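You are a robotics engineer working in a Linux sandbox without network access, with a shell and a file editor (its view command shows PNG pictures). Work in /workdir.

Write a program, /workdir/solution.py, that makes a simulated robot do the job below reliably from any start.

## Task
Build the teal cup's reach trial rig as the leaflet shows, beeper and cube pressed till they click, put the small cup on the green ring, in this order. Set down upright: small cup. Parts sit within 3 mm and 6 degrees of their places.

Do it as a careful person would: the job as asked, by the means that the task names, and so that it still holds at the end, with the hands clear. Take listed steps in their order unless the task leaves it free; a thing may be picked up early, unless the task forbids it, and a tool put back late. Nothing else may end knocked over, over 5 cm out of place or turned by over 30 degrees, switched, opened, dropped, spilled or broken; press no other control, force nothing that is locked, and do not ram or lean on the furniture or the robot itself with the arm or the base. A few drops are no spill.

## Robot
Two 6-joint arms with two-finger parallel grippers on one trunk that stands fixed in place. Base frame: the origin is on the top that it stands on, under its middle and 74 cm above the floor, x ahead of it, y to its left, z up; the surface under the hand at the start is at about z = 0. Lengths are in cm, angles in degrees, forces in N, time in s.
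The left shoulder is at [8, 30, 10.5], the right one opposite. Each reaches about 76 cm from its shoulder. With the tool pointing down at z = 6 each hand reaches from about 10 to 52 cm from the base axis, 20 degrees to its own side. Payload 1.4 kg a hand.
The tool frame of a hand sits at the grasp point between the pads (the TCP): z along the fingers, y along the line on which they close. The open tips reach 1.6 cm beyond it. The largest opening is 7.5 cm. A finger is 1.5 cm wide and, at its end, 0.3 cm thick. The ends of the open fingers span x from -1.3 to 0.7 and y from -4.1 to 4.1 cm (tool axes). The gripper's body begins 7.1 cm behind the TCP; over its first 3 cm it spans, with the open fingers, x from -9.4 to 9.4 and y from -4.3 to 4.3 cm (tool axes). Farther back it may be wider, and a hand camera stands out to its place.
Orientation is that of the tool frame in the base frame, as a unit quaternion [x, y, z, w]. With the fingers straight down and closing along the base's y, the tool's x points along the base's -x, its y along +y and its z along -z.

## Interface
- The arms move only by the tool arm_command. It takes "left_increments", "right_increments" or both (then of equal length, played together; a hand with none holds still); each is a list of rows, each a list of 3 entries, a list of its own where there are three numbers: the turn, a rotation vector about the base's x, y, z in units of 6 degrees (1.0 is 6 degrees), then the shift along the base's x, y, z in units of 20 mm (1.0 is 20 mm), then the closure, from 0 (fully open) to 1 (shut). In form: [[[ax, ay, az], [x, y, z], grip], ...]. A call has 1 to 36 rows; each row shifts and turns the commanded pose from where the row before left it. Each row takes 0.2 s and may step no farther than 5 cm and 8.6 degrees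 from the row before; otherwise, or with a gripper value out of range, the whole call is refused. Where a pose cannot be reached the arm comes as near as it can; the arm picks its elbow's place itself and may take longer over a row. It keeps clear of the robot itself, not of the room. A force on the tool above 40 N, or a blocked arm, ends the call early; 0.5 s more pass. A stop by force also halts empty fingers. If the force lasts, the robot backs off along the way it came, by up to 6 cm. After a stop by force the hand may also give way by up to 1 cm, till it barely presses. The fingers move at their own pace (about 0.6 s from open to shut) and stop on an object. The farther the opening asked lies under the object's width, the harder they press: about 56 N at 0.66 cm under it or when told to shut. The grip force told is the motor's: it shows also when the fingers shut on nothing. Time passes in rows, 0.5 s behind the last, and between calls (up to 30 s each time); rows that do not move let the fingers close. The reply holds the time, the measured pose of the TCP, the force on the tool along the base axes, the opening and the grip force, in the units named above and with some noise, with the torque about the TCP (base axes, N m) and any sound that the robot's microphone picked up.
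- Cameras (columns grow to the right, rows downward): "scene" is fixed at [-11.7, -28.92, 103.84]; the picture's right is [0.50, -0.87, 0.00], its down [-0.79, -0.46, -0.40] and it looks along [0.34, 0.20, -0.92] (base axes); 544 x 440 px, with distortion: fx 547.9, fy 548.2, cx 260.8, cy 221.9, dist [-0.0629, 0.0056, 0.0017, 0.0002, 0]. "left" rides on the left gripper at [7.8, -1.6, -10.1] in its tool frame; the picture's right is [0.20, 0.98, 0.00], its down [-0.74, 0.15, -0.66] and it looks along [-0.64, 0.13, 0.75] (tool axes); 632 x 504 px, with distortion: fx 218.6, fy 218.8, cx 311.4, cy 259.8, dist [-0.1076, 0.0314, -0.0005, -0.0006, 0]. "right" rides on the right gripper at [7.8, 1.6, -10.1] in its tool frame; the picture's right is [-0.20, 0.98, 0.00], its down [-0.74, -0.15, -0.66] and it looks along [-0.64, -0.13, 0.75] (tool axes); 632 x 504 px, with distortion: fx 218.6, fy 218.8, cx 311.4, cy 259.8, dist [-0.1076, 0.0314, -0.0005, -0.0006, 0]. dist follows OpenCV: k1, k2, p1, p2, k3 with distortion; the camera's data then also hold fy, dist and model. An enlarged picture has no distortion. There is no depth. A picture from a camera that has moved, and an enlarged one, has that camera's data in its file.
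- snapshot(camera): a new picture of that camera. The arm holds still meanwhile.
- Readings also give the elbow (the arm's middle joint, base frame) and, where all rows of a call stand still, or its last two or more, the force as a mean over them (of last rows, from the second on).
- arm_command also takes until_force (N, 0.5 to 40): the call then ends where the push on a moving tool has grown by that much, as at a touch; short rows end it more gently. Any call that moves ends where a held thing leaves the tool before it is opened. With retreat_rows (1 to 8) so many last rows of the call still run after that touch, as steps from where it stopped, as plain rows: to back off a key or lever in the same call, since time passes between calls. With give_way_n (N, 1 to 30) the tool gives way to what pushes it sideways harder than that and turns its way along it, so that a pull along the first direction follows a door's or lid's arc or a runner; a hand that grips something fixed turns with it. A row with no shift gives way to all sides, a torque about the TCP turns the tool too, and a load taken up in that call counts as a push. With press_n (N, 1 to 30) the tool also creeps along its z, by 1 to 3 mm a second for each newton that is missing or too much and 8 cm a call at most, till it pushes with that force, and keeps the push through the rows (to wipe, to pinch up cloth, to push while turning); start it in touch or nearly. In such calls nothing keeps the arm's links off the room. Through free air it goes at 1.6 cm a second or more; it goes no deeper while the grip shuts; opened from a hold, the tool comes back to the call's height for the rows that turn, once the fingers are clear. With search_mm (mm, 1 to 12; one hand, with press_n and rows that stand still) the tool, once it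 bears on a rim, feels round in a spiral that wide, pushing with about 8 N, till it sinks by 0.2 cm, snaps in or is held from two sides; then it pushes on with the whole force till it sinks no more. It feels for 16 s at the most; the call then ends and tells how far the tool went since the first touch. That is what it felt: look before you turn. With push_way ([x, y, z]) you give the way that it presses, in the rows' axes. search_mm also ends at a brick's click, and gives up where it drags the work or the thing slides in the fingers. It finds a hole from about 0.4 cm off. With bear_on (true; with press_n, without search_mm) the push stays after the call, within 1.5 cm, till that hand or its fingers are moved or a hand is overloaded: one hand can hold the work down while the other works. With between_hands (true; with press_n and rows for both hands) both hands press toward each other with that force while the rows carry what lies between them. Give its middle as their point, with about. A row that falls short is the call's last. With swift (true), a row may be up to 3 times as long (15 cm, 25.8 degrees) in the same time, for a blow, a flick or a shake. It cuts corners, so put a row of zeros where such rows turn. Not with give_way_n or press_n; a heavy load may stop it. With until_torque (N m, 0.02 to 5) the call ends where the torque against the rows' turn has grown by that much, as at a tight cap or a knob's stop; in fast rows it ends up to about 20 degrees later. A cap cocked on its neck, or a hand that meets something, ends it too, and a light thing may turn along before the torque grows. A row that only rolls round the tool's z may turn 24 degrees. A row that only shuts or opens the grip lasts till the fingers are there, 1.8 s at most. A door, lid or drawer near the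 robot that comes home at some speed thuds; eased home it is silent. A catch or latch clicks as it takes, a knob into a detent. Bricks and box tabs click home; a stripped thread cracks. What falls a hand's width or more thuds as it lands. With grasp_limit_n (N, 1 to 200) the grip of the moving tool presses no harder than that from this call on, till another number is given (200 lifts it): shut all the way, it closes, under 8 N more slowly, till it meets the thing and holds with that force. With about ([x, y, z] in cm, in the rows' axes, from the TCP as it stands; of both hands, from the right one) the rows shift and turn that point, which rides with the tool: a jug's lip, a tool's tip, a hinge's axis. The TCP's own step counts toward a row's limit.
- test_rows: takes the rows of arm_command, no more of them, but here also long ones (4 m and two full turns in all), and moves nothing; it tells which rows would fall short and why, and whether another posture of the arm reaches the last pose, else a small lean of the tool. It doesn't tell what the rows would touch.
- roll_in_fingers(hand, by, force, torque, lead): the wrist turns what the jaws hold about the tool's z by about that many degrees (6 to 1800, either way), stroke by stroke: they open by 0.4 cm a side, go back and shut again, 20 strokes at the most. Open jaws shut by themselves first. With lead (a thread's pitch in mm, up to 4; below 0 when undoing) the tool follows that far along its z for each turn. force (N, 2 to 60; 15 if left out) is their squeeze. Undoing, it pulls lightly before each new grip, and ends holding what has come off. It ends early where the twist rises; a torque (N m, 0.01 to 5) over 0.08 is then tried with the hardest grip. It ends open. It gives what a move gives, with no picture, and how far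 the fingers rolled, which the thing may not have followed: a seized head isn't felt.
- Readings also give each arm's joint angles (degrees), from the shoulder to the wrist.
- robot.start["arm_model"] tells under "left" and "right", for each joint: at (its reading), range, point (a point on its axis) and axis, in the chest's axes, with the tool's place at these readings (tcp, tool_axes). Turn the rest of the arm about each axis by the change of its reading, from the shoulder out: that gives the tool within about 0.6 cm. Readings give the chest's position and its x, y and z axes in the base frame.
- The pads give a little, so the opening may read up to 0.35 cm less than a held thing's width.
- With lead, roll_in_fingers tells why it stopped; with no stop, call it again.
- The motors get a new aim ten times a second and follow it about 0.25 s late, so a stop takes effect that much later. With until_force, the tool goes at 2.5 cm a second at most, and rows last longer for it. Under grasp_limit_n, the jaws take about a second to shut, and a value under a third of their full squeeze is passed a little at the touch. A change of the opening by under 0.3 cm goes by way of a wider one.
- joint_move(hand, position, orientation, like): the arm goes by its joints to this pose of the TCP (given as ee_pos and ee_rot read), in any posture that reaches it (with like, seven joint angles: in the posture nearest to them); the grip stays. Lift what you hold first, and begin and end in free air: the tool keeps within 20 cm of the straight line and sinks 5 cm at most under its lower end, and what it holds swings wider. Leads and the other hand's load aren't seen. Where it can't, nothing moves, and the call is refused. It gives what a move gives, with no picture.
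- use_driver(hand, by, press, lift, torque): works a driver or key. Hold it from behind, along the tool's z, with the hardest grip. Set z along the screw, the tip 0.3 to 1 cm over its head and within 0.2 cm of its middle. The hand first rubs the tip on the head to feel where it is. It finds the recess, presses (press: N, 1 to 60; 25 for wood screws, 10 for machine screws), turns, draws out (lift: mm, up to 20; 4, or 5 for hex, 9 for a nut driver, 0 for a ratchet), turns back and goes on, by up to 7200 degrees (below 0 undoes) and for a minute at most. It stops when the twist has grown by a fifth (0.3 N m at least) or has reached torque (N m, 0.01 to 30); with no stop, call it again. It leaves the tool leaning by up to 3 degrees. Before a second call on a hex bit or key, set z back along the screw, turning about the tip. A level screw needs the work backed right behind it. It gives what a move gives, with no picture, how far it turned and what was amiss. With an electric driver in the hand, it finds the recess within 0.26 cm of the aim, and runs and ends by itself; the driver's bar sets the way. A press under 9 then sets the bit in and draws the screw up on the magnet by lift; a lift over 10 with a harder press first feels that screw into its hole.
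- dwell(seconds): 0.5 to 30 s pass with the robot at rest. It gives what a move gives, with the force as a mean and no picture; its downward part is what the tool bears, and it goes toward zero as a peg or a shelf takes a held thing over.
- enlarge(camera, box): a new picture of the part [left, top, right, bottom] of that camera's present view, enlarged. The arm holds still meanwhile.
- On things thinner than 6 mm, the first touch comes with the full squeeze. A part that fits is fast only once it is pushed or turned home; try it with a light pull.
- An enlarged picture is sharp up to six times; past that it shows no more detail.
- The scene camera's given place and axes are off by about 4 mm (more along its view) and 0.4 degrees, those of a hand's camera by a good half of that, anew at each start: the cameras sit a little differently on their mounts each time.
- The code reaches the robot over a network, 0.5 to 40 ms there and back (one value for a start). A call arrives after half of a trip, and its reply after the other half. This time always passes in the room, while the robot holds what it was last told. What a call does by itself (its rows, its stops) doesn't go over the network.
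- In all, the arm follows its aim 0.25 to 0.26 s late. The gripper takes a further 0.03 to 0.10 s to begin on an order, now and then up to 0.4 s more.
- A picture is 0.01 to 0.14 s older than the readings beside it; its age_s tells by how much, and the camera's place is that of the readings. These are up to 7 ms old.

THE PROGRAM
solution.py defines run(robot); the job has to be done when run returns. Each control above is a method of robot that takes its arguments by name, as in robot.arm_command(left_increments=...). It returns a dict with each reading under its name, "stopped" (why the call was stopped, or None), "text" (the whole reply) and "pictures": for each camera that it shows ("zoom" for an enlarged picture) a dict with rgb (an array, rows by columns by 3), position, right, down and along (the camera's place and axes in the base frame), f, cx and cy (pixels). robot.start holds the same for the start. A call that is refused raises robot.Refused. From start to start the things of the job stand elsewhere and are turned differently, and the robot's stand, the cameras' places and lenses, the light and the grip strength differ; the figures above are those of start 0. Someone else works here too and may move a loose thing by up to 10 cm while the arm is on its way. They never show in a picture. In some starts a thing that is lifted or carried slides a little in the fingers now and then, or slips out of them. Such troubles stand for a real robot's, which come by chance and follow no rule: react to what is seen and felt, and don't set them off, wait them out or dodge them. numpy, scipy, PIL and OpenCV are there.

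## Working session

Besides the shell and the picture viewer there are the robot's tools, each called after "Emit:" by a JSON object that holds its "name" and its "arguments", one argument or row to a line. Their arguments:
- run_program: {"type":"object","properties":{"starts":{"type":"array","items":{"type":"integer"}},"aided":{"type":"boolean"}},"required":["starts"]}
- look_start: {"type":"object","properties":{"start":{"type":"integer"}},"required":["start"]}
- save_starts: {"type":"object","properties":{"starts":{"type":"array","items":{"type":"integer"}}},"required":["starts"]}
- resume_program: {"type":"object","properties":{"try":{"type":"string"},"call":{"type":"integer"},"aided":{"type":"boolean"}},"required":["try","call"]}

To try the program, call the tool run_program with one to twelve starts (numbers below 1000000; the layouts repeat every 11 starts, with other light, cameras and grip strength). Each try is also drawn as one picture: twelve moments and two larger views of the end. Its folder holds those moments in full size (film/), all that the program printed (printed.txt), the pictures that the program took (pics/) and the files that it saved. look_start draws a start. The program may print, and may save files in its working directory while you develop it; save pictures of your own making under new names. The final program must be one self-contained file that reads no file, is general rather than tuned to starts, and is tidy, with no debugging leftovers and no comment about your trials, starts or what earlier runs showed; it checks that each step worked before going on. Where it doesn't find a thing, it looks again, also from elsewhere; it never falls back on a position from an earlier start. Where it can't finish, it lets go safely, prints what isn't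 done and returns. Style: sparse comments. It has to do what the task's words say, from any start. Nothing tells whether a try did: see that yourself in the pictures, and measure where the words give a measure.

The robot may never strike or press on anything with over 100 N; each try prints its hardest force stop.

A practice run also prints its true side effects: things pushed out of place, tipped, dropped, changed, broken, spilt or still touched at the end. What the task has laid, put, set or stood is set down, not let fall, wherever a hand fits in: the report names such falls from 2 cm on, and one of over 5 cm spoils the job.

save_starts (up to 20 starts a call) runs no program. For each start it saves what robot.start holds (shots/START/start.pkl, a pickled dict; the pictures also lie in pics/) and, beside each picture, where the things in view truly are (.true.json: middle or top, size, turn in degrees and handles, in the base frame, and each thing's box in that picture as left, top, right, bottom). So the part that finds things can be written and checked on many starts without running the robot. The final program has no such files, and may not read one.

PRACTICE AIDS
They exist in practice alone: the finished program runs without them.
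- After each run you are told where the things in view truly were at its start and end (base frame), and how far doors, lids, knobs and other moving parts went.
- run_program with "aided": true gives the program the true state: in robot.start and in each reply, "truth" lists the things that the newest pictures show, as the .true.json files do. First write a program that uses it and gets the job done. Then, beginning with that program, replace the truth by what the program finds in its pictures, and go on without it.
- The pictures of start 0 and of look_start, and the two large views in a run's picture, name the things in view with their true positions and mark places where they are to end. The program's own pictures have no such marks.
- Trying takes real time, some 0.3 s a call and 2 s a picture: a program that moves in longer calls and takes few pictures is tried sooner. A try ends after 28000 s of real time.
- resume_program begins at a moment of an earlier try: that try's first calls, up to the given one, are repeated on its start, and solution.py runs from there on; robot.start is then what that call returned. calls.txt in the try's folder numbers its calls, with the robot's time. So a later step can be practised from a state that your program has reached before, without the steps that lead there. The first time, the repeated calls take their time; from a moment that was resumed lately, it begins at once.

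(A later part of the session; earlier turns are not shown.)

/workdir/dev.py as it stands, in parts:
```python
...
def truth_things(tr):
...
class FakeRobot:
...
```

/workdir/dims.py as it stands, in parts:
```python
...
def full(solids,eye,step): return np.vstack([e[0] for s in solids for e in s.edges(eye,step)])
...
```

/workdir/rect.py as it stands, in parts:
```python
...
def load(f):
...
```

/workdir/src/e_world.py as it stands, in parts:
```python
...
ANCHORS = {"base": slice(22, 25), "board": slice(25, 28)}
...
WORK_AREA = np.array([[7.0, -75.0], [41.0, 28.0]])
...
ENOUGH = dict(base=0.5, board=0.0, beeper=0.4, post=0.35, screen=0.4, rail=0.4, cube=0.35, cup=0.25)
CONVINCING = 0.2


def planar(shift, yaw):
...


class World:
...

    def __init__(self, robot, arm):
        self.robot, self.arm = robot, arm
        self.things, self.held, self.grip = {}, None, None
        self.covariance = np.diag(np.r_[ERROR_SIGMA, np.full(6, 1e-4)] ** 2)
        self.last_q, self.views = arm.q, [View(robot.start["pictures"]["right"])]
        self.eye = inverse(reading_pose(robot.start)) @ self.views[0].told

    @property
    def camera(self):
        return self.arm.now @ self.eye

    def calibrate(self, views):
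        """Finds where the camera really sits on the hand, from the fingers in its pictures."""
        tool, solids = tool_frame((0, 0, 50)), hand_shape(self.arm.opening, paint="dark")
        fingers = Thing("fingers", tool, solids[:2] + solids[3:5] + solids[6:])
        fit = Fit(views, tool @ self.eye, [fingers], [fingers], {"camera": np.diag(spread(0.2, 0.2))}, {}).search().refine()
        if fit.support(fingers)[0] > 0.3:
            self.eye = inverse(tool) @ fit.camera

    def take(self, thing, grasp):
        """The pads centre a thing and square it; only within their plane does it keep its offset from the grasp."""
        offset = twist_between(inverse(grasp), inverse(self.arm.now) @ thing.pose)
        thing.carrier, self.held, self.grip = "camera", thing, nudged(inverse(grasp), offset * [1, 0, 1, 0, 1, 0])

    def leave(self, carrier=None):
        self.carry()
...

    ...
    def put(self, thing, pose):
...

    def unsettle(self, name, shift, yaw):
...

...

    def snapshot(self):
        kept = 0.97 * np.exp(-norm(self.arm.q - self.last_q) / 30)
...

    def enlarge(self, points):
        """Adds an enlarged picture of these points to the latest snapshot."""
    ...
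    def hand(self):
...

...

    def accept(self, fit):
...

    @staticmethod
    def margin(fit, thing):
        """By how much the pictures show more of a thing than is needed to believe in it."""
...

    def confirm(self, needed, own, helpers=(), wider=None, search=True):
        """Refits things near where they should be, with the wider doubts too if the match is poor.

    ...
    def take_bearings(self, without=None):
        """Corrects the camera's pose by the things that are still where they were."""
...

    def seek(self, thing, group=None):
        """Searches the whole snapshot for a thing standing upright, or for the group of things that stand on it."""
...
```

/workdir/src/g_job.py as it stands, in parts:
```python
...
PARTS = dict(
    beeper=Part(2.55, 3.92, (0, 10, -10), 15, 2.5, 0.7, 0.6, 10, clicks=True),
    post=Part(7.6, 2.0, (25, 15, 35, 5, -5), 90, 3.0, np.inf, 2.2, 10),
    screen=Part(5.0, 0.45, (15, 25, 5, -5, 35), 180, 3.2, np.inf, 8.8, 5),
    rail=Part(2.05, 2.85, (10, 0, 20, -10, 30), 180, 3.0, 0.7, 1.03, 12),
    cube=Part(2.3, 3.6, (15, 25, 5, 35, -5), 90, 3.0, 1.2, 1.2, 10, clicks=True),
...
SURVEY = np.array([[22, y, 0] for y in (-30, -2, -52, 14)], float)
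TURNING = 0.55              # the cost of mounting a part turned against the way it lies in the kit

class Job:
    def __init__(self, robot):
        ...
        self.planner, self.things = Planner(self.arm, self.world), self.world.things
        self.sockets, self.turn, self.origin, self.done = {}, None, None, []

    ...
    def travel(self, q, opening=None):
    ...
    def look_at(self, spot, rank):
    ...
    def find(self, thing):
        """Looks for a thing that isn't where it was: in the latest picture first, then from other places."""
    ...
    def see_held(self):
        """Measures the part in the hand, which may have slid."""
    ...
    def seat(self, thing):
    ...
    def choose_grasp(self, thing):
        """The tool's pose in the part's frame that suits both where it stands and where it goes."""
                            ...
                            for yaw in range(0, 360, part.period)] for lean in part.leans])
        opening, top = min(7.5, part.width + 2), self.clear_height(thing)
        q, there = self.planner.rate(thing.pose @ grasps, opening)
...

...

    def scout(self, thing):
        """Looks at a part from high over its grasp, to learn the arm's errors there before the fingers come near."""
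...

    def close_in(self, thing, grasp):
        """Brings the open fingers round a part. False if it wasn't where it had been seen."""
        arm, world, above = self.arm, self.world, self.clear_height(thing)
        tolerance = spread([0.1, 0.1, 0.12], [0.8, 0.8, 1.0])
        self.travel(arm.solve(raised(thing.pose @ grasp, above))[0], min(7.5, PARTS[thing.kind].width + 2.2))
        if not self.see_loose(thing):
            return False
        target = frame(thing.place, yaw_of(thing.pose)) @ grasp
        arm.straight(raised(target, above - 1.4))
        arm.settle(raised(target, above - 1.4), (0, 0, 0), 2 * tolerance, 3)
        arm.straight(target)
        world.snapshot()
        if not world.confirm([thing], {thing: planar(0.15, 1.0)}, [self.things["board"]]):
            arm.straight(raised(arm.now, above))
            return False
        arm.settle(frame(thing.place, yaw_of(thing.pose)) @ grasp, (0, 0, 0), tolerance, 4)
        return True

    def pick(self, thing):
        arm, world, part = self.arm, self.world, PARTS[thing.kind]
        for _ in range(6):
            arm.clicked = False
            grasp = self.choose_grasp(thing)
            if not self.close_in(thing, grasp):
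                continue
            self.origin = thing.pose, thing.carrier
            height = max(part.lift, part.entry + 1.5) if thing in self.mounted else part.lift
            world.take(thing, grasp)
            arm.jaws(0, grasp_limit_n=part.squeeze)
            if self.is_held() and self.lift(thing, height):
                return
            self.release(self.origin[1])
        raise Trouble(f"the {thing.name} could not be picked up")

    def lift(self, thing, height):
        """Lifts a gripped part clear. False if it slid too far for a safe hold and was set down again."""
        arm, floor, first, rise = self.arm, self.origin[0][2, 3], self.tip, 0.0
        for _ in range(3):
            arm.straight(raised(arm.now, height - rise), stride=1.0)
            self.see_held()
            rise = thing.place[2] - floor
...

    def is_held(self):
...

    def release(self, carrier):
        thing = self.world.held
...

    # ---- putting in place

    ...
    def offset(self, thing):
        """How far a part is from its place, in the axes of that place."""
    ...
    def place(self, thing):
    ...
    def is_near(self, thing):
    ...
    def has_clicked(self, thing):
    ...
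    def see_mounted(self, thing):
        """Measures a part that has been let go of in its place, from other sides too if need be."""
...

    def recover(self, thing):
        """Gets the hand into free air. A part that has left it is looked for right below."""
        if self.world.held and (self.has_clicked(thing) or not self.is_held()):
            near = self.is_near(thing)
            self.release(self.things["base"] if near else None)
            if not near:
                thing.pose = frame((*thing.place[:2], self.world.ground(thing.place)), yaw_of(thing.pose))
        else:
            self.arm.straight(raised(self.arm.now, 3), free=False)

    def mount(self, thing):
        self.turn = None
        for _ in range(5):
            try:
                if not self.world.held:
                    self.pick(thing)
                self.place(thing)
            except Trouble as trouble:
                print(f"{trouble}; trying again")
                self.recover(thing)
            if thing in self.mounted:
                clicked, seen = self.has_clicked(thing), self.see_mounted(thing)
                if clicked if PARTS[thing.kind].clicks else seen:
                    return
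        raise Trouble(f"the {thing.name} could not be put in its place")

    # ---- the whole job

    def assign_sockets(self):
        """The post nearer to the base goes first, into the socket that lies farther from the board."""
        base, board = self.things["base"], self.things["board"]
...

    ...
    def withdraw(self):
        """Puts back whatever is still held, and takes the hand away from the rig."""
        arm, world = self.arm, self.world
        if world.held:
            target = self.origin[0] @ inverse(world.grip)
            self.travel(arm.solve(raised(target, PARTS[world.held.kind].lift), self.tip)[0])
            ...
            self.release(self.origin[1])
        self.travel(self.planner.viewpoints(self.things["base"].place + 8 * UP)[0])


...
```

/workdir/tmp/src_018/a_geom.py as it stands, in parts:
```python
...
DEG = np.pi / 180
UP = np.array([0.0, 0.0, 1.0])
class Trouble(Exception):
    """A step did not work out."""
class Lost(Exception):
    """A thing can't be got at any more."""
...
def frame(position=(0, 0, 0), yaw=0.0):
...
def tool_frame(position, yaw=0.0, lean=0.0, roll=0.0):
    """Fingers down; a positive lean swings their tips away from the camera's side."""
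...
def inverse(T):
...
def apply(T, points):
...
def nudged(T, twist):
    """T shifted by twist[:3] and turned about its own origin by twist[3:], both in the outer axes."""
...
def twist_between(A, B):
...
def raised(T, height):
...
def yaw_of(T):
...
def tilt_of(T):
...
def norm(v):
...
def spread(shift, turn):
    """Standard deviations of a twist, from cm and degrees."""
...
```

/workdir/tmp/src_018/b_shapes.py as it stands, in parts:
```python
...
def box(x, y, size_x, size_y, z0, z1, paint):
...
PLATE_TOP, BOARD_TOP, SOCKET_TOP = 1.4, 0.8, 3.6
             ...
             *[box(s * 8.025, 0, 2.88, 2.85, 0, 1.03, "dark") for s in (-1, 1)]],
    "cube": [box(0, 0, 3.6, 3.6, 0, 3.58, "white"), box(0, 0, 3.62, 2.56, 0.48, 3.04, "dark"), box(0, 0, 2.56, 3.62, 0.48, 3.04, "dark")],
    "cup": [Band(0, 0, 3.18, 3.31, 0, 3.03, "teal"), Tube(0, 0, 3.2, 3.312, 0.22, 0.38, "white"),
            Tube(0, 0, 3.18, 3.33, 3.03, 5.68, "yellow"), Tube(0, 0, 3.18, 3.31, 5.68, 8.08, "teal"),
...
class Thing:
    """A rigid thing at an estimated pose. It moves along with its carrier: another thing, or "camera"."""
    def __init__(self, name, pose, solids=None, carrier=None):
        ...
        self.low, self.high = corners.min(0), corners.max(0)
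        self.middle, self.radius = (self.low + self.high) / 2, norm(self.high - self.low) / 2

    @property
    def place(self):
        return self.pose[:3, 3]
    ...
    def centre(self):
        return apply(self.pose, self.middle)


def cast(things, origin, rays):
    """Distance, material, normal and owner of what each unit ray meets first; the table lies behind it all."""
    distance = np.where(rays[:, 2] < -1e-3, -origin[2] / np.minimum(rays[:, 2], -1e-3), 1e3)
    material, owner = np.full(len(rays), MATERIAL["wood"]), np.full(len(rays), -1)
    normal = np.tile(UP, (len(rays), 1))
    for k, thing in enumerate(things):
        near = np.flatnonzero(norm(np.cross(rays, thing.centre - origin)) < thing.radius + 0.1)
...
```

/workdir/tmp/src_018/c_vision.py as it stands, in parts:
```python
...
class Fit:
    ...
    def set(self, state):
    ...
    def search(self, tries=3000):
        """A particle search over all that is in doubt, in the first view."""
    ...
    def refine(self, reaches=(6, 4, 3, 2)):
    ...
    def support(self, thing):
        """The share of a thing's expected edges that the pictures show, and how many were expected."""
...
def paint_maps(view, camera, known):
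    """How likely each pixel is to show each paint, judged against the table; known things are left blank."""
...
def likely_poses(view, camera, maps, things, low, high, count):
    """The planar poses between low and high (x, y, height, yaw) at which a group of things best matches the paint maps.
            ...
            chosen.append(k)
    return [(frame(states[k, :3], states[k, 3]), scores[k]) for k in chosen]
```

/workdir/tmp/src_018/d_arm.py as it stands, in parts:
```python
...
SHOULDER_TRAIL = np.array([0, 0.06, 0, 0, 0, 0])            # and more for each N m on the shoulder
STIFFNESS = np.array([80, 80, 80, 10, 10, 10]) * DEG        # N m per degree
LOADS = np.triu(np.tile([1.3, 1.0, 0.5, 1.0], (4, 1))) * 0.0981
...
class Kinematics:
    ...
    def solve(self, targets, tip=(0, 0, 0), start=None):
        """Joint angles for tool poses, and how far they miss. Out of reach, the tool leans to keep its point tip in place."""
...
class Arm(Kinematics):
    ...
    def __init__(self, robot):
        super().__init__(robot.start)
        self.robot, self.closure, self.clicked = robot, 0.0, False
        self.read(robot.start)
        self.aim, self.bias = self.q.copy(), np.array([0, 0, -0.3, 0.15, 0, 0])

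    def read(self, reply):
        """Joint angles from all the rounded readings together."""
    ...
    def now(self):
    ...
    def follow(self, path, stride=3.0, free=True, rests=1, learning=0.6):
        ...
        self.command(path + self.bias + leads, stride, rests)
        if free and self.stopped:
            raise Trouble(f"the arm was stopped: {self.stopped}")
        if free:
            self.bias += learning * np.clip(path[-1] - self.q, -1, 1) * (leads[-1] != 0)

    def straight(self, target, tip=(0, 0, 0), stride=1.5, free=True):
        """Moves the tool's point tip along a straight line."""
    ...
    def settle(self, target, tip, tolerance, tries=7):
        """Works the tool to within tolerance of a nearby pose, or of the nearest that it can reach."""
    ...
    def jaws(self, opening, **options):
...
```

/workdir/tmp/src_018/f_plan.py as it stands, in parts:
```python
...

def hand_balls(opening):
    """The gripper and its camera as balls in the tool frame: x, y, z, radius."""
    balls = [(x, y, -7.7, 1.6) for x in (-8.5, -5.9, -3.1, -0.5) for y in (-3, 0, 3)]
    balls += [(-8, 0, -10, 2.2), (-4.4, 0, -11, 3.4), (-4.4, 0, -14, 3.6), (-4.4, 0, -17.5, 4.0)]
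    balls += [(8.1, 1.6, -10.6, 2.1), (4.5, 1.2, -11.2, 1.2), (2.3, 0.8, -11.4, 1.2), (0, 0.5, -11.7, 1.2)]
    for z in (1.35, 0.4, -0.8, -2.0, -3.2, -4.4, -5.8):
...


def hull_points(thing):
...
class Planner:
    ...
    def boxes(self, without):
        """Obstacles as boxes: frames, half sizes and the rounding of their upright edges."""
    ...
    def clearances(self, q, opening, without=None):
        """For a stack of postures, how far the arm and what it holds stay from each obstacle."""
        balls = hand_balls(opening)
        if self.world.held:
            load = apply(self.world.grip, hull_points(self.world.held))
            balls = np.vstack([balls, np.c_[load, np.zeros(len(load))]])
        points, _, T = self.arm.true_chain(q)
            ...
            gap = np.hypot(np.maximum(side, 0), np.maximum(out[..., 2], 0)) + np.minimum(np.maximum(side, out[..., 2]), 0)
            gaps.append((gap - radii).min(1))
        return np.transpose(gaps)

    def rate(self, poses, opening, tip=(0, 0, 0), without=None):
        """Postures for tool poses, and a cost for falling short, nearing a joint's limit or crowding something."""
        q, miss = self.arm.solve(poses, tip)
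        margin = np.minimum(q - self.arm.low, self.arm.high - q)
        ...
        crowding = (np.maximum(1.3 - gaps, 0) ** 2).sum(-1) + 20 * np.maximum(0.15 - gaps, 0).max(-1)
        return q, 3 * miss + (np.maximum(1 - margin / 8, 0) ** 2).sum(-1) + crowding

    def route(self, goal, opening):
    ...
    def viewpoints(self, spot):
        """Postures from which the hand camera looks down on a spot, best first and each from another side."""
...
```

```bash
cd /workdir && python3 - <<'EOF'
import re
def sub(f,a,b):
    s=open(f).read(); assert s.count(a)==1,(f,a,s.count(a)); open(f,'w').write(s.replace(a,b))
B='src/b_shapes.py'; A='src/d_arm.py'; W='src/e_world.py'; P='src/f_plan.py'; J='src/g_job.py'
# ---- shapes
sub(B,'''        self.middle, self.radius = (self.low + self.high) / 2, norm(self.high - self.low) / 2
''','''        self.middle, self.radius = (self.low + self.high) / 2, norm(self.high - self.low) / 2
        self.end_for_end = tool_frame(2 * self.middle * UP)
        self.strayed = False
''')
sub(B,'''        return apply(self.pose, self.middle)

''','''        return apply(self.pose, self.middle)

    def at_rest(self, tilt):
        """Its pose when tipped about its y axis, with its middle over the origin and its lowest point on the ground."""
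        pose = nudged(np.eye(4), np.array([0, 0, 0, 0, tilt * DEG, 0]))
        pose[:3, 3] = np.abs(pose[2, :3]) @ (self.high - self.middle) * UP - apply(pose, self.middle)
        return pose

''')
sub(B,'''    "cube": [box(0, 0, 3.6, 3.6, 0, 3.58, "white"), box(0, 0, 3.62, 2.56, 0.48, 3.04, "dark"), box(0, 0, 2.56, 3.62, 0.48, 3.04, "dark")],
''','''    "cube": [box(0, 0, 3.6, 3.6, 0.01, 3.58, "white"), box(0, 0, 1.1, 1.1, 0, 0.01, "slot"),
             box(0, 0, 3.62, 2.56, 0.48, 3.04, "dark"), box(0, 0, 2.56, 3.62, 0.48, 3.04, "dark")],
''')
# ---- arm
sub(A,'''STIFFNESS = ''','''DROOP = np.array([0, 0, -0.3, 0.15, 0, 0])                  # degrees to be added to a command in any case
STIFFNESS = ''')
sub(A,'''        self.robot, self.closure, self.clicked = robot, 0.0, False
        self.read(robot.start)
        self.aim, self.bias = self.q.copy(), np.array([0, 0, -0.3, 0.15, 0, 0])
''','''        self.robot, self.closure, self.clicked, self.snags = robot, 0.0, False, []
        self.read(robot.start)
        self.aim, self.bias = self.q.copy(), DROOP
''')
sub(A,'''        if free and self.stopped:
            raise Trouble(f"the arm was stopped: {self.stopped}")
        if free:
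            self.bias += learning * np.clip(path[-1] - self.q, -1, 1) * (leads[-1] != 0)
''','''        if not free:
            return
        if self.stopped:
            raise Trouble(f"the arm was stopped: {self.stopped}")
        self.bias = self.bias + learning * np.clip(path[-1] - self.q, -1, 1) * (leads[-1] != 0)
        if np.abs(self.bias).max() > 2 or norm(twist_between(self.now, self.pose(path[-1]))[:3]) > 1.5:
            self.snags.append(self.q)
            self.bias = DROOP
            raise Trouble("the arm was held up")

    def back_off(self, height):
        """Rises into free air, where the readings tell anew what the motors are aiming at."""
        self.straight(raised(self.now, height), stride=1.0, free=False)
        self.aim = self.q + self.bias
''')
# ---- planner
sub(P,'''            gaps.append((gap - radii).min(1))
        return np.transpose(gaps)
''','''            gaps.append((gap - radii).min(1))
        upper_arm, out = points[:, 2:3] - points[:, 1:2], centres[:, :len(balls)] - points[:, 1:2]
        along = np.clip((out * upper_arm).sum(-1) / norm(upper_arm) ** 2, 0, 1)
        gaps.append((norm(out - along[..., None] * upper_arm) - UPPER_ARM_RADIUS - balls[:, 3]).min(1))
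        return np.transpose(gaps)
''')
sub(P,'''

def hand_balls(''','''UPPER_ARM_RADIUS = 4.3


def hand_balls(''')
sub(P,'''        return q, 3 * miss + (np.maximum(1 - margin / 8, 0) ** 2).sum(-1) + crowding
''','''        crowding += sum(2 * np.exp(-(norm(q - snag) / 20) ** 2) for snag in self.arm.snags)
        return q, 3 * miss + (np.maximum(1 - margin / 8, 0) ** 2).sum(-1) + crowding
''')
s=open(P).read()
s+='''
    def free_spots(self, thing, count=12):
        """Level places between the things of the job with the most room round them."""
        places = np.array([t.place for t in self.world.things.values() if t is not thing])
        grid = np.stack(np.meshgrid(np.arange(14, 31), np.arange(places[:, 1].min(), places[:, 1].max()), [0]), -1).reshape(-1, 3)
        around = (norm(thing.high[:2]) + 1) * np.array([(0, 0, 0), (1, 0, 0), (0, 1, 0), (-1, 0, 0), (0, -1, 0)])
        heights = np.array([[self.world.ground(point) for point in spot + around] for spot in grid])
        grid = (grid + heights[:, :1] * UP)[np.ptp(heights, axis=1) == 0]
        room = np.full(len(grid), np.inf)
        for pose, half, _ in zip(*self.boxes(thing)):
            gap = norm(np.maximum(np.abs(apply(inverse(pose), grid)) - half, 0)[:, :2])
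            room = np.minimum(room, np.where(pose[2, 3] + half[2] > grid[:, 2] + 0.1, gap, np.inf))
        spots = []
        for spot in grid[np.argsort(-room)][:(room > norm(around[1])).sum()]:
            if len(spots) < count and all(norm(spot - other) > 5 for other in spots):
                spots.append(spot)
        return spots
'''
open(P,'w').write(s)
# ---- world
s=open(W).read()
s=s[:s.index('    def seek(')]+'''    def tell_ends(self, thing):
        """Turns the model of a thing end for end if the pictures bear that out better. True if they do."""
        poses, scores = (thing.pose, thing.pose @ thing.end_for_end), []
        for thing.pose in poses:
            share, count = self.fit([thing], {thing: spread(0.05, 0.5)}).refine((3, 2)).support(thing)
            scores.append((share - ENOUGH[thing.kind]) * count)
        turned = scores[1] > 1.03 * scores[0] + 1
        thing.pose = poses[int(turned)]
        return turned

    def guesses(self, thing, group, tilts):
        """Poses of a thing that the colours in the snapshot suggest, for each of these tilts."""
        others = [t for t in self.things.values() if t not in group and t.carrier is not thing and t.kind not in ANCHORS]
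        maps = paint_maps(self.views[0], self.camera, others + [self.hand()])
        bounds = np.c_[WORK_AREA, [0, 0 if thing.kind in ANCHORS else PLATE_TOP], [-180, 180]]
        for rest in map(thing.at_rest, tilts):
            at_origin = [Thing(t.name, rest @ inverse(thing.pose) @ t.pose) for t in group]
            for pose in likely_poses(self.views[0], self.camera, maps, at_origin, *bounds, 5):
                ray = apply(pose @ rest, thing.middle) - self.camera[:3, 3]
                ground = 0 if thing.kind in ANCHORS else self.ground(pose[:3, 3])
                yield frame(ray * (ground - pose[2, 3]) / ray[2]) @ pose @ rest

    def seek(self, thing, group=None):
        """Searches the whole snapshot for a thing, or for the group of things that stand on it."""
        group = group or [thing]
        poses, covariance = {t: t.pose for t in self.things.values()}, self.covariance.copy()
        if thing.kind in ANCHORS:
            self.unsettle(thing.name, 0.8, 3.0)
            own, least = {t: planar(0.1, 0.5) for t in group if t is not thing}, 0.0
        else:
            own, least = {thing: spread([0.8, 0.8, 0.4], [3, 3, 6]) if thing.strayed else planar(0.8, 6.0)}, 0.1
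        best = -1.0, None, None
        for pose in self.guesses(thing, group, RESTS.get(thing.kind, [0]) if thing.strayed else [0]):
            self.put(thing, pose)
            fit = self.fit(group + [thing], own).search().refine()
            margins = np.array([self.margin(fit, t) for t in group])
            if (margins > least).mean() > 0.5 and np.median(margins) > best[0]:
                best = np.median(margins), fit, fit.state
            for t, t.pose in poses.items():
                pass
            if best[0] > 1.5 * CONVINCING:
                break
        _, fit, state = best
        if not fit:
            self.covariance = covariance
            return False
        fit.set(state)
        self.accept(fit)
        return True
'''
s=s.replace('''            for t, t.pose in poses.items():
                pass
''','''            for t, old in poses.items():
                t.pose = old
''').replace('''CONVINCING = 0.2
''','''CONVINCING = 0.2
RESTS = dict(beeper=(0, 180, 90), post=(0, 90, 65, 45), cube=(0, 90), cup=(0, 90))     # tilts at which a part may come to lie
''').replace('''        for thing.pose in poses:
''','''        for pose in poses:
            thing.pose = pose
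''')
open(W,'w').write(s)
sub('src/c_vision.py','return [(frame(states[k, :3], states[k, 3]), scores[k]) for k in chosen]','return [frame(states[k, :3], states[k, 3]) for k in chosen]')
EOF
sed -n '/def find/,/def see_held/p' src/g_job.py
```

```text
    def find(self, thing):
        """Looks for a thing that isn't where it was: in the latest picture first, then from other places."""
        looks = [(thing.place.copy(), rank) for rank in range(3)] + [(spot, 0) for spot in SURVEY]
        while True:
            self.world.take_bearings(thing)
            if self.world.seek(thing):
                return
            if not looks:
                raise Lost(f"the {thing.name} was not found")
            self.look_at(*looks.pop(0))

    def see_loose(self, thing):
        """Measures a part where it stands. False if it had to be looked for elsewhere."""
        world = self.world
        helpers = [t for t in self.things.values() if t is not thing and norm(t.place - thing.place) < 22 and t.kind != "cup"]
        own = {t: planar(0.05, 0.3) for t in helpers if t.kind not in ANCHORS}
        tilt = 1.0 if thing.kind in ("post", "screen") else 0.3
        own[thing] = spread([0.3, 0.3, 0.03], [tilt, tilt, 2.0])
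        world.snapshot()
        if not world.confirm([thing], own, helpers, {thing: own[thing] * [3.5, 3.5, 1, 2, 2, 2.5]}):
            self.find(thing)
            return False
        world.enlarge(apply(thing.pose, hull_points(thing)))
        own[thing] = spread([0.1, 0.1, 0.03], [0.3, 0.3, 1.0])
        world.confirm([thing], own, helpers, search=False)
        return True

    def see_held(self):
```

```bash
cd /workdir && python3 - <<'EOF'
import re
def sub(f,a,b):
    s=open(f).read(); assert s.count(a)==1,(f,a,s.count(a)); open(f,'w').write(s.replace(a,b))
def between(f,a,b,new):
    s=open(f).read(); i=s.index(a); j=s.index(b,i); open(f,'w').write(s[:i]+new+s[j:])
B='src/b_shapes.py'; A='src/d_arm.py'; W='src/e_world.py'; P='src/f_plan.py'; J='src/g_job.py'
sub(B,'''        self.end_for_end = tool_frame(2 * self.middle * UP)
''','')
between(B,'    def at_rest(','\ndef cast(','''    @property
    def top(self):
        return self.centre[2] + np.abs(self.pose[2, :3]) @ (self.high - self.middle)

    def tipped(self, tilt, yaw=0):
        """The move, in its own frame, that tips it over about its middle."""
        return nudged(frame(self.middle, yaw), np.r_[0, 0, 0, frame(yaw=yaw)[:3, 1] * tilt * DEG]) @ frame(-self.middle)

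    def at_rest(self, tilt):
        """Its pose when it lies tipped over on the origin."""
        pose = self.tipped(tilt)
        return raised(pose, np.abs(pose[2, :3]) @ (self.high - self.middle) - self.middle[2])

''')
between(W,'    def tell_ends(','    def guesses(','''    def tell_faces(self, thing):
        """Tips the model of a thing over if, with the same outline, the pictures bear that out better. True if they do."""
        poses, scores = [thing.pose] + [thing.pose @ thing.tipped(*way) for way in SAME_OUTLINE.get(thing.kind, [])], []
        for pose in poses:
            thing.pose = pose
            share, count = self.fit([thing], {thing: spread(0.05, 0.5)}).refine((3, 2)).support(thing)
            scores.append((share - ENOUGH[thing.kind]) * count)
        best = np.argmax(scores) if max(scores) > 1.03 * scores[0] + 1 else 0
        thing.pose = poses[best]
        return best > 0

''')
sub(W,'''cup=(0, 90))     # tilts at which a part may come to lie
''','''cup=(0, 90))     # tilts at which a part may come to lie
SAME_OUTLINE = dict(beeper=[(180, 0)], cup=[(180, 0)], cube=[(180, 0), (90, 0), (90, 90), (90, 180), (90, 270)])
''')
sub(W,"if best[0] > 1.5 * CONVINCING:","if best[0] > CONVINCING:")
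between(J,'    def find(','    def see_held(','''    def find(self, thing):
        """Looks for a thing that isn't where it was: in the latest picture first, then from other places."""
        thing.carrier, thing.strayed = None, thing.kind not in ANCHORS
        looks = [(thing.place * [1, 1, 0], rank) for rank in range(3)] + [(spot, 0) for spot in SURVEY]
        while True:
            self.world.take_bearings(thing)
            if self.world.seek(thing):
                return
            if not looks:
                raise Lost(f"the {thing.name} was not found")
            self.look_at(*looks.pop(0))

    def see_loose(self, thing):
        """Measures a part in the latest snapshot. False if it turned out to be elsewhere, or another way up."""
        world = self.world
        helpers = [t for t in self.things.values() if t is not thing and norm(t.place - thing.place) < 22 and t.kind != "cup"]
        own = {t: planar(0.05, 0.3) for t in helpers if t.kind not in ANCHORS}
        height, tilt = (0.2, 2.0) if thing.strayed else (0.03, 1.0 if thing.kind in ("post", "screen") else 0.3)
        own[thing] = spread([0.3, 0.3, height], [tilt, tilt, 2.0])
        if not world.confirm([thing], own, helpers, {thing: own[thing] * [3.5, 3.5, 2.5, 2.5, 2.5, 2.5]}):
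            self.find(thing)
            return False
        world.enlarge(apply(thing.pose, hull_points(thing)))
        world.confirm([thing], {**own, thing: own[thing] * 0.4}, helpers, search=False)
        return not (thing.strayed and world.tell_faces(thing))

    def examine(self, thing):
        """Finds out from above how a part lies that has fallen or been moved."""
        for rank in (0, 0, 1, 2, 3):
            self.look_at(thing.centre * [1, 1, 0], rank)
            if self.see_loose(thing):
                return
        raise Trouble(f"the {thing.name} was not seen clearly")

''')
sub(J,'opening, top = min(7.5, part.width + 2), self.clear_height(thing)','opening, top = min(7.5, part.width + 2), thing.high[2] - part.grip_height + CLEAR')
sub(J,'''TURNING = 0.55 ''','''CLEAR = 3.5                 # the height of the grasp point over a part at which the fingertips are well clear of it
TURNING = 0.55 ''')
between(J,'''    @staticmethod
    def clear_height(''','    def scout(','''    def choose_righting(self, thing):
        """For a fallen part: a grasp, and a pose on a free spot in which it has turned a quarter toward upright."""
        part, planner = PARTS[thing.kind], self.planner
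        ends = (0, 180) if thing.kind == "post" else (0,)
        likes = np.array([thing.pose @ thing.tipped(end) @ frame(yaw=yaw) for end in ends for yaw in range(0, 360, part.period)])
        likes = likes[(np.abs(likes[:, 2, 1]) < np.abs(likes[:, 2, 1]).min() + 0.15) & (likes[:, 2, 0] < 0.15)]
        short = frame((0, 0, min(0, thing.middle[2] - 2, thing.high[0] - 2)))
        grasps = np.array([tool_frame(thing.middle, yaw, lean) @ short for yaw in (0, 180) for lean in range(-180, 180, 4)])
        tilt = 90 if tilt_of(thing.pose) > 135 and thing.kind != "post" else 0
        spares = np.array((0,) if thing.kind == "post" else (0, 8, 16))
        places = np.array([frame(spot, yaw) for spot in planner.free_spots(thing) for yaw in range(0, 360, 30)])
        rests = places[:, None] @ np.array([thing.at_rest(tilt + spare) for spare in spares])
        picks = likes[:, None] @ grasps
        there = np.full(picks.shape[:2], np.inf)
        useful = (picks[..., 2, 2] < -0.6) & ((rests[0, -1] @ grasps)[:, 2, 2] < -0.4)
        there[useful] = planner.rate(picks[useful], min(7.5, part.width + 2))[1]
        best = np.inf, None, None, None
        for k in np.argsort(there.min(0))[:8]:
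            cost = planner.rate(rests @ grasps[k], min(7.5, part.width + 1.4), without=thing)[1] + spares / 10 + there[:, k].min()
            if cost.min() < best[0]:
                best = cost.min(), likes[there[:, k].argmin()], grasps[k], rests[np.unravel_index(cost.argmin(), cost.shape)]
        if best[0] > 15:
            raise Lost(f"the {thing.name} lies where the hand cannot turn it upright")
        _, thing.pose, grasp, rest = best
        return grasp, rest

''')
between(J,'    def close_in(','    def lift(','''    def close_in(self, thing, grasp):
        """Brings the open fingers round a part. False if it wasn't where it had been seen."""
        arm, world = self.arm, self.world
        tolerance = spread([0.1, 0.1, 0.12], [0.8, 0.8, 1.0])

        def target(height=0.0):
            return raised(thing.pose if tilt_of(thing.pose) > 7 else frame(thing.place, yaw_of(thing.pose)), height) @ grasp

        above = thing.top + CLEAR - target()[2, 3]
        self.travel(arm.solve(target(above))[0], min(7.5, PARTS[thing.kind].width + 2.2))
        world.snapshot()
        if not self.see_loose(thing):
            return False
        arm.straight(target(above - 1.4))
        arm.settle(target(above - 1.4), (0, 0, 0), 2 * tolerance, 3)
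        arm.straight(target())
        world.snapshot()
        if not world.confirm([thing], {thing: planar(0.15, 1.0)}, [self.things["board"]]):
            arm.straight(raised(arm.now, above))
            return False
        arm.settle(target(), (0, 0, 0), tolerance, 4)
        return True

    def pick(self, thing):
        """Takes a part into the hand, having first set it upright if it has fallen over."""
        arm, world, part = self.arm, self.world, PARTS[thing.kind]
        for _ in range(8):
            arm.clicked = False
            if thing.strayed:
                self.examine(thing)
            grasp, rest = self.choose_righting(thing) if tilt_of(thing.pose) > 25 else (self.choose_grasp(thing), None)
            if not self.close_in(thing, grasp):
                continue
            self.origin = thing.pose, thing.carrier
            height = max(part.lift, part.entry + 1.5) if norm(self.offset(thing)[:2]) < 1.2 else part.lift
            world.take(thing, grasp)
            arm.jaws(0, grasp_limit_n=part.squeeze)
            if not (self.is_held() and self.lift(thing, height)):
                self.release(self.origin[1])
            elif rest is not None:
                self.put_down(rest, None)
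            else:
                return
        raise Trouble(f"the {thing.name} could not be picked up")

''')
between(J,'    def release(','    # ---- putting in place','''    def put_down(self, pose, carrier):
        """Sets the held part down at a pose that is not on the rig."""
        arm, world, thing = self.arm, self.world, self.world.held
        above = raised(pose, PARTS[thing.kind].lift)
        self.travel(arm.solve(above @ inverse(world.grip), self.tip)[0])
        self.see_held()
        world.take_bearings()
        arm.settle(above @ inverse(world.grip), self.tip, 2 * self.tolerance(thing), 3)
        arm.straight(raised(pose, -0.25) @ inverse(world.grip), self.tip, stride=0.8, free=False)
        self.release(carrier)

    def release(self, carrier):
        arm, thing = self.arm, self.world.held
        self.world.leave(carrier)
        arm.jaws(min(7.5, max(arm.opening, PARTS[thing.kind].width) + 1.4))
        arm.straight(raised(arm.now, thing.top + CLEAR - arm.now[2, 3]), stride=1.0)

''')
between(J,'    def recover(','    # ---- the whole job','''    def recover(self, thing):
        """Gets the hand into free air. A part that has left it is taken to be right below, until it is seen."""
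        if self.world.held and (self.has_clicked(thing) or not self.is_held()):
            near = self.is_near(thing)
            self.release(self.things["base"] if near else None)
            if not near:
                thing.pose, thing.strayed = frame((*thing.place[:2], self.world.ground(thing.place)), yaw_of(thing.pose)), True
        else:
            self.arm.back_off(3)

    def mount(self, thing):
        self.turn = None
        for _ in range(6):
            try:
                if thing not in self.mounted:
                    if self.world.held and tilt_of(thing.pose) > 25:
                        self.put_down(*self.origin)
                    if not self.world.held:
                        self.pick(thing)
                    self.place(thing)
                clicked, seen = self.has_clicked(thing), self.see_mounted(thing)
                if clicked if PARTS[thing.kind].clicks else seen:
                    return
                thing.carrier, thing.strayed = None, thing.strayed or not seen
            except Trouble as trouble:
                print(f"{trouble}; trying again")
                self.recover(thing)
        raise Trouble(f"the {thing.name} could not be put in its place")

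''')
between(J,'''        arm, world = self.arm, self.world
        if world.held:
            target''','''        self.travel(self.planner.viewpoints(self.things["base"].place + 8''','''        if self.world.held:
            self.put_down(*self.origin)
''')
EOF
grep -n clear_height src/*.py; sed -n '/def is_near/,/def recover/p' src/g_job.py
```

```text
    def is_near(self, thing):
        offset = self.offset(thing)
        return self.turn is not None and norm(offset[:2]) < 1.2 and offset[2] < PARTS[thing.kind].entry + 3.5

    def has_clicked(self, thing):
        self.arm.clicked &= PARTS[thing.kind].clicks and self.is_near(thing)
        return self.arm.clicked

    def see_mounted(self, thing):
        """Measures a part that has been let go of in its place, from other sides too if need be."""
        world, base = self.world, self.things["base"]
        offset = self.offset(thing)
        thing.pose = self.seat(thing) @ frame((*offset[:2] * (thing.kind == "cup"), 0)) @ self.turn
        own = {t: self.play(t) for t in self.mounted}
        world.unsettle("base", 0.1, 0.5)
        world.snapshot()
        for rank in range(3):
            if world.confirm([base, thing], own, self.mounted, {thing: 4 * own[thing]}):
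                return self.is_home(thing, 0.25)
            self.look_at(thing.place, rank)
            if not world.confirm([base], {}):
                world.seek(base)
        return False

    def recover(self, thing):
```

```bash
cd /workdir && python3 - <<'EOF'
def sub(f,a,b):
    s=open(f).read(); assert s.count(a)==1,(f,a,s.count(a)); open(f,'w').write(s.replace(a,b))
P='src/f_plan.py'; J='src/g_job.py'
sub(P,'(8.1, 1.6, -10.6, 2.1)','(8.4, 1.7, -10.8, 2.6)'); sub(P,'UPPER_ARM_RADIUS = 4.3','UPPER_ARM_RADIUS = 3.6')
sub(J,'looks = [(thing.place * [1, 1, 0], rank)','looks = [(thing.centre, rank)')
sub(J,'''            self.look_at(thing.centre * [1, 1, 0], rank)
            if self.see_loose(thing):
                return
        raise Trouble(f"the {thing.name} was not seen clearly")
''','''            self.look_at(thing.centre, rank)
            if self.see_loose(thing):
                break
        else:
            raise Trouble(f"the {thing.name} was not seen clearly")
        standing = self.world.standing(thing)
        if tilt_of(thing.pose) < 3 and norm(standing[:3, 3] - thing.place) < 0.35:
            thing.pose, thing.strayed = standing, False
''')
sub('src/e_world.py','''    def snapshot(self):''','''    def standing(self, thing):
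        return frame((*thing.centre[:2], self.ground(thing.centre)), yaw_of(thing.pose))

    def snapshot(self):''')
sub(J,"frame((*thing.place[:2], self.world.ground(thing.place)), yaw_of(thing.pose)), True","self.world.standing(thing), True")
sub(J,'''        best = np.inf, None, None, None
        for k in np.argsort(there.min(0))[:8]:
''','''        best = 15.0, None, None, None
        for k in np.argsort(there.min(0)):
            if there[:, k].min() > best[0]:
                break
''')
sub(J,'''        if best[0] > 15:
            raise Lost(f"the {thing.name} lies where the hand cannot turn it upright")
        _, thing.pose, grasp, rest = best
        return grasp, rest
''','''        _, like, grasp, rest = best
        if like is None:
            raise Lost(f"the {thing.name} lies where the hand cannot turn it upright")
        thing.pose = like
        return grasp, rest
''')
sub(J,'''            arm.clicked = False
            if thing.strayed:
                self.examine(thing)
            grasp, rest = self''','''            arm.clicked, self.turn = False, None
            if world.held:
                self.put_down(self.rest, None)
            if thing.strayed:
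                self.examine(thing)
            grasp, self.rest = self''')
sub(J,'''            elif rest is not None:
                self.put_down(rest, None)
            else:
                return
''','''            elif self.rest is None:
                return
''')
sub(J,'''                    if self.world.held and tilt_of(thing.pose) > 25:
                        self.put_down(*self.origin)
                    if not self.world.held:
''','''                    if not self.world.held or self.rest is not None:
''')
sub(J,'''    def mount(self, thing):
        self.turn = None
''','''    def mount(self, thing):
''')
sub(J,"self.sockets, self.turn, self.origin, self.done = {}, None, None, []","self.sockets, self.done = {}, []\n        self.origin = self.rest = self.turn = None")
EOF
cat > t38.py <<'EOF'
# offline: righting plans for random fallen poses
from dev import *
rng=np.random.default_rng(int(sys.argv[1]))
def layout(n):
    st=pickle.load(open(f'shots/{n}/start.pkl','rb')); tr=[]
    for cam in ('scene','left','right'):
        J=json.load(open(f'shots/{n}/pics/000_{cam}.true.json')); J=J if isinstance(J,list) else J['things']
        for t in J:
            if 'centre' in t and not any(u['name']==t['name'] and u['centre']==t['centre'] for u in tr): tr.append(t)
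    job=Job(FakeRobot(st)); job.things.update(truth_things(tr)); job.assign_sockets(); return job
ORDER=lambda job:("beeper", *job.sockets, "screen", "rail", "cube", "cup")
for n in map(int,sys.argv[2:]):
    out=[]
    for idx,tilt in ((0,180),(0,90),(1,90),(2,90),(5,90),(5,180),(6,90)):
        job=layout(n); names=ORDER(job)
        for name in names[:idx]: job.things[name].pose=job.seat(job.things[name])
        t=job.things[names[idx]]; a,b=t.place.copy(),job.seat(t)[:3,3]
        for _ in range(200):
            p=a+rng.uniform(.15,1)*(b-a)+rng.normal(size=3)*3; p[2]=job.world.ground(p); t.pose=frame(p,rng.uniform(0,360))@t.at_rest(tilt)
            H=apply(t.pose,hull_points(t))+[0,0,.05]
            if all(not (np.abs(apply(inverse(T),H))<h).all(1).any() for T,h,_ in zip(*job.planner.boxes(t))): break
        t0=time.time()
        try:
            g,rest=job.choose_righting(t); w=PARTS[t.kind].width
            q,m=job.arm.solve(t.pose@g); c=job.planner.clearances(q[None],min(7.5,w+2.2),t)[0].min(); q2,m2=job.arm.solve(rest@g); c2=job.planner.clearances(q2[None],min(7.5,w+1.4),t)[0].min()
            L=lambda T:-np.arcsin(T[2,0])/DEG
            out.append(f'{t.kind[:3]}{tilt} {L(t.pose@g):.0f}>{L(rest@g):.0f} t{tilt_of(rest):.0f} c{c:.1f}/{c2:.1f} m{m:.1f}/{m2:.1f} {time.time()-t0:.0f}s')
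        except Lost: out.append(f'{t.kind[:3]}{tilt} LOST {t.centre.round()}')
    print(n,' | '.join(out),flush=True)
EOF
export OMP_NUM_THREADS=1; (python3 t38.py 0 0 1 2 3 4 > tmp/a.txt 2>&1 & python3 t38.py 1 5 6 7 8 9 10 > tmp/b.txt 2>&1; wait); cat tmp/a.txt tmp/b.txt
```

```text
0 bee180 48>-34 t98 c0.4/0.8 m0.0/0.0 6s | bee90 42>-32 t16 c-0.3/0.7 m0.0/0.0 5s | pos90 LOST [32. -9.  2.] | pos90 LOST [35. -3.  1.] | cub90 -22>52 t16 c0.3/0.6 m0.0/0.0 4s | cub180 LOST [ 35. -19.   2.] | cup90 -34>56 t0 c1.4/1.3 m0.0/0.0 1s
1 bee180 48>-34 t98 c0.4/0.8 m0.0/0.0 14s | bee90 -30>44 t16 c1.0/0.8 m0.0/0.0 5s | pos90 38>-52 t0 c0.3/1.3 m0.0/0.0 2s | pos90 LOST [36.  5.  2.] | cub90 42>-32 t16 c0.5/0.7 m0.0/0.0 11s | cub180 LOST [ 32. -11.   2.] | cup90 -34>56 t0 c1.4/1.3 m0.0/0.0 2s
2 bee180 36>-38 t106 c0.3/0.3 m0.0/0.0 9s | bee90 50>-32 t8 c0.6/0.4 m0.0/0.0 7s | pos90 42>-48 t0 c0.3/2.0 m0.0/0.0 1s | pos90 LOST [32. 10.  2.] | cub90 -26>48 t16 c0.1/1.0 m2.0/0.0 2s | cub180 -32>50 t98 c0.3/0.8 m0.0/0.0 7s | cup90 46>-44 t0 c1.9/1.0 m0.0/0.0 4s
3 bee180 40>-34 t106 c0.3/0.9 m0.0/0.0 9s | bee90 LOST [ 21. -29.   2.] | pos90 34>-56 t0 c0.3/1.5 m0.0/0.0 1s | pos90 30>-60 t0 c0.3/0.8 m0.0/0.0 1s | cub90 -26>48 t16 c0.3/1.0 m0.0/0.0 10s | cub180 -12>62 t106 c0.3/0.7 m0.0/2.6 5s | cup90 -14>60 t16 c0.6/1.1 m0.0/0.0 1s
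4 bee180 48>-34 t98 c0.4/0.8 m0.0/0.0 12s | bee90 -26>48 t16 c0.0/0.6 m0.0/0.0 3s | pos90 38>-52 t0 c0.3/1.3 m0.0/0.0 1s | pos90 38>-52 t0 c0.3/1.3 m0.0/0.0 2s | cub90 50>-32 t8 c0.6/0.5 m0.0/0.0 13s | cub180 40>-34 t106 c0.4/0.7 m0.2/0.0 3s | cup90 38>-44 t8 c0.1/1.5 m0.0/0.0 1s
5 bee180 40>-34 t106 c0.3/0.9 m0.0/0.0 9s | bee90 -26>48 t16 c0.8/0.6 m0.0/0.0 3s | pos90 34>-56 t0 c0.3/1.5 m0.0/0.0 1s | pos90 LOST [ 25. -16.   1.] | cub90 -22>52 t16 c0.3/0.6 m0.0/0.0 10s | cub180 36>-38 t106 c0.4/0.5 m0.0/0.0 8s | cup90 -34>56 t0 c1.4/1.3 m0.0/0.0 1s
6 bee180 -24>50 t106 c0.1/0.6 m0.0/0.0 3s | bee90 -26>48 t16 c-0.0/0.6 m0.0/0.0 4s | pos90 38>-52 t0 c0.3/1.3 m0.0/0.0 1s | pos90 LOST [29. -1.  2.] | cub90 -18>56 t16 c0.2/0.7 m0.0/0.9 2s | cub180 -32>50 t98 c0.3/0.8 m0.0/0.0 9s | cup90 42>-40 t8 c1.2/1.5 m0.0/0.0 2s
7 bee180 48>-34 t98 c0.4/0.8 m0.0/0.0 13s | bee90 LOST [ 23. -23.   2.] | pos90 38>-52 t0 c0.3/1.3 m0.0/0.0 2s | pos90 46>-44 t0 c0.3/1.8 m0.0/0.0 1s | cub90 LOST [ 26. -28.   2.] | cub180 48>-34 t98 c0.6/0.5 m0.0/0.0 14s | cup90 -34>56 t0 c0.7/1.3 m0.0/0.0 2s
8 bee180 48>-34 t98 c0.4/0.8 m0.0/0.0 7s | bee90 -26>48 t16 c0.2/0.6 m0.0/0.0 2s | pos90 -26>64 t0 c0.2/1.3 m0.0/0.0 1s | pos90 LOST [28. -6.  2.] | cub90 LOST [ 26. -14.   3.] | cub180 48>-34 t98 c0.6/0.5 m0.0/0.0 12s | cup90 -34>56 t0 c1.4/1.3 m0.0/0.0 1s
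9 bee180 40>-34 t106 c0.3/0.9 m0.0/0.0 5s | bee90 LOST [ 16. -20.   3.] | pos90 LOST [ 19. -19.   2.] | pos90 42>-48 t0 c0.1/2.0 m0.0/0.0 1s | cub90 LOST [ 35. -36.   2.] | cub180 -32>50 t98 c0.3/0.8 m0.0/0.0 9s | cup90 -26>56 t8 c0.3/1.7 m0.0/0.0 1s
10 bee180 48>-34 t98 c0.4/0.8 m0.0/0.0 9s | bee90 LOST [24.  0.  3.] | pos90 38>-52 t0 c0.3/1.3 m0.0/0.0 2s | pos90 38>-52 t0 c0.3/1.3 m0.0/0.0 1s | cub90 -22>52 t16 c0.2/0.6 m1.8/0.0 2s | cub180 -32>50 t98 c0.3/0.8 m0.0/0.0 12s | cup90 -34>56 t0 c1.4/1.3 m0.0/0.0 1s
```

```bash
cd /workdir && python3 - <<'EOF'
def between(f,a,b,new):
    s=open(f).read(); i=s.index(a); j=s.index(b,i); open(f,'w').write(s[:i]+new+s[j:])
J='src/g_job.py'
between(J,'    def choose_righting(','    def scout(','''    def choose_righting(self, thing):
        """A grasp on a fallen part, and a pose on a free spot that is a quarter turn nearer to upright.

        Where there is no room to lean the hand, the part is first moved into the open as it lies.
        """
        part, rate = PARTS[thing.kind], self.planner.rate
        opening, is_post = min(7.5, part.width + 2), thing.kind == "post"
        likes = np.array([thing.pose @ thing.tipped(end) @ frame(yaw=yaw)
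                          for end in ((0, 180) if is_post else (0,)) for yaw in range(0, 360, part.period)])
        likes = likes[(np.abs(likes[:, 2, 1]) < np.abs(likes[:, 2, 1]).min() + 0.15) & (likes[:, 2, 0] < 0.15)]
        short = frame((0, 0, min(0, thing.middle[2] - 2, thing.high[0] - 2)))
        grasps = np.array([tool_frame(thing.middle, yaw, lean) @ short for yaw in (0, 180) for lean in range(-180, 180, 4)])
        picks = likes[:, None] @ grasps
        there = np.full(picks.shape[:2], np.inf)
        there[picks[..., 2, 2] < -0.6] = rate(picks[picks[..., 2, 2] < -0.6], opening)[1]
        places = np.array([frame(spot, yaw) for spot in self.planner.free_spots(thing) for yaw in range(0, 360, 30)])
        spares = np.array((0,) if is_post else (0, 8, 16))      # degrees that the part tips by itself when let go

        def downward(tilt, limit=0.4):
            return (thing.at_rest(tilt) @ grasps)[:, 2, 2] < -limit

        lying, best = 180 if tilt_of(thing.pose) > 135 and not is_post else 90, (20.0, None, None, None)
        for tilt, penalty in ((lying - 90, 0), (lying, 5)):
            if tilt and penalty < best[0]:
                later = grasps[downward(tilt, 0.6) & downward(tilt - 90 + spares[-1])][::2]
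                penalty += rate((places @ thing.at_rest(tilt))[:, None] @ later, opening, without=thing)[1].min(1)[:, None]
            rests = places[:, None] @ np.array([thing.at_rest(tilt + spare) for spare in spares])
            pick_cost = np.where(downward(tilt + spares[-1]), there.min(0), np.inf)
            for k in np.argsort(pick_cost)[:20]:
                if pick_cost[k] + np.min(penalty) + 1 < best[0]:
                    cost = pick_cost[k] + rate(rests @ grasps[k], opening, without=thing)[1] + spares / 10 + penalty
                    if cost.min() < best[0]:
                        best = cost.min(), likes[there[:, k].argmin()], grasps[k], rests.reshape(-1, 4, 4)[cost.argmin()]
        _, like, grasp, rest = best
        if like is None:
            raise Lost(f"the {thing.name} lies where the hand cannot get at it")
        thing.pose = like
        return grasp, rest

''')
s=open('t38.py').read()
i=s.index("        t0=time.time()")
s=s[:i]+'''        t0=time.time(); txt=f'{t.kind[:3]}{tilt}'
        try:
          for step in range(4):
            g,rest=job.choose_righting(t); w=PARTS[t.kind].width
            q,m=job.arm.solve(t.pose@g); c=job.planner.clearances(q[None],min(7.5,w+2.2),t)[0].min(); q2,m2=job.arm.solve(rest@g); c2=job.planner.clearances(q2[None],min(7.5,w+1.4),t)[0].min()
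            L=lambda T:-np.arcsin(T[2,0])/DEG
            txt+=f' {L(t.pose@g):.0f}>{L(rest@g):.0f}'+(f'c{min(c,c2):.1f}' if min(c,c2)<.2 else '')+(f'm{max(m,m2):.1f}' if max(m,m2)>.2 else '')
            k=round((tilt_of(rest)-8)/90)*90
            if k==0: break
            t.pose=frame((*apply(rest,t.middle)[:2],job.world.ground(apply(rest,t.middle))),np.arctan2(-rest[0,1],rest[1,1])/DEG)@t.at_rest(k)
        except Lost: txt+=f' LOST {t.centre.round()}'
        out.append(txt+f' {time.time()-t0:.0f}s')
    print(n,' | '.join(out),flush=True)
'''
open('t38.py','w').write(s)
EOF
export OMP_NUM_THREADS=1; (timeout 570 python3 t38.py 0 0 1 2 3 4 > tmp/a.txt 2>&1 & timeout 570 python3 t38.py 1 5 6 7 8 9 10 > tmp/b.txt 2>&1; wait); cat tmp/a.txt tmp/b.txt
```

```text
0 bee180 48>-34 42>-32 10s | bee90 42>-32c-0.3 6s | pos90 34>-56c-0.3 3s | pos90 14>14 34>-56 4s | cub90 -22>52 3s | cub180 LOST [ 35. -19.   2.] 6s | cup90 -30>52 0s
1 bee180 48>-34 -30>44 17s | bee90 -30>44 5s | pos90 34>-56 2s | pos90 LOST [36.  5.  2.] 2s | cub90 42>-32 10s | cub180 12>12c0.1 48>-34 46>-28 35s | cup90 -26>56 2s
2 bee180 36>-38 42>-32 16s | bee90 50>-32 7s | pos90 42>-48 1s | pos90 LOST [32. 10.  2.] 2s | cub90 -26>48c0.1m2.0 4s | cub180 -32>50 46>46 -34>48 32s | cup90 -26>56 2s
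3 bee180 40>-34 -26>48 17s | bee90 -10>-10 42>-32 7s | pos90 30>-60 1s | pos90 30>-60 1s | cub90 -26>48 9s | cub180 0>-0 48>-34 50>-32 35s | cup90 -14>60 1s
4 bee180 48>-34 -26>48 19s | bee90 -26>48c0.0 5s | pos90 34>-56 1s | pos90 34>-56 1s | cub90 50>-32 13s | cub180 40>-34m0.2 50>-32 20s | cup90 34>-48c0.2 1s
5 bee180 40>-34 42>-32 17s | bee90 -26>48 3s | pos90 30>-60 1s | pos90 30>-60c-0.5 3s | cub90 -22>52 10s | cub180 36>-38 -22>52 17s | cup90 -26>56 1s
6 bee180 -24>50c0.1 -26>48 10s | bee90 -2>-2 38>-36c0.1 8s | pos90 34>-56 1s | pos90 LOST [29. -1.  2.] 2s | cub90 46>46 42>-32 10s | cub180 -32>50 42>-32 17s | cup90 38>-44 1s
7 bee180 48>-34 2>2 46>-28 33s | bee90 6>6 -30>44 17s | pos90 34>-56 2s | pos90 46>-44 1s | cub90 2>2 46>-28 14s | cub180 48>-34 -26>48 23s | cup90 -26>56 1s
8 bee180 48>-34 2>2 2>2 2>2 26s | bee90 -26>48c0.2 2s | pos90 -26>64c0.2 1s | pos90 -26>64c-0.5 2s | cub90 10>10c-0.0 46>-36 15s | cub180 48>-34 -22>52 17s | cup90 -26>56 1s
9 bee180 40>-34 38>-36m0.2 12s | bee90 -2>-2c0.1 46>-28 6s | pos90 LOST [ 19. -19.   2.] 2s | pos90 42>-48c0.1 1s | cub90 LOST [ 35. -36.   2.] 2s | cub180 -32>50 -22>52 13s | cup90 -22>60 1s
10 bee180 48>-34 -30>44 20s | bee90 42>42 2>2 38>-36c0.1 17s | pos90 34>-56 1s | pos90 34>-56 1s | cub90 30>30 46>-28 14s | cub180 -32>50 -34>48 23s | cup90 -26>56 1s
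```

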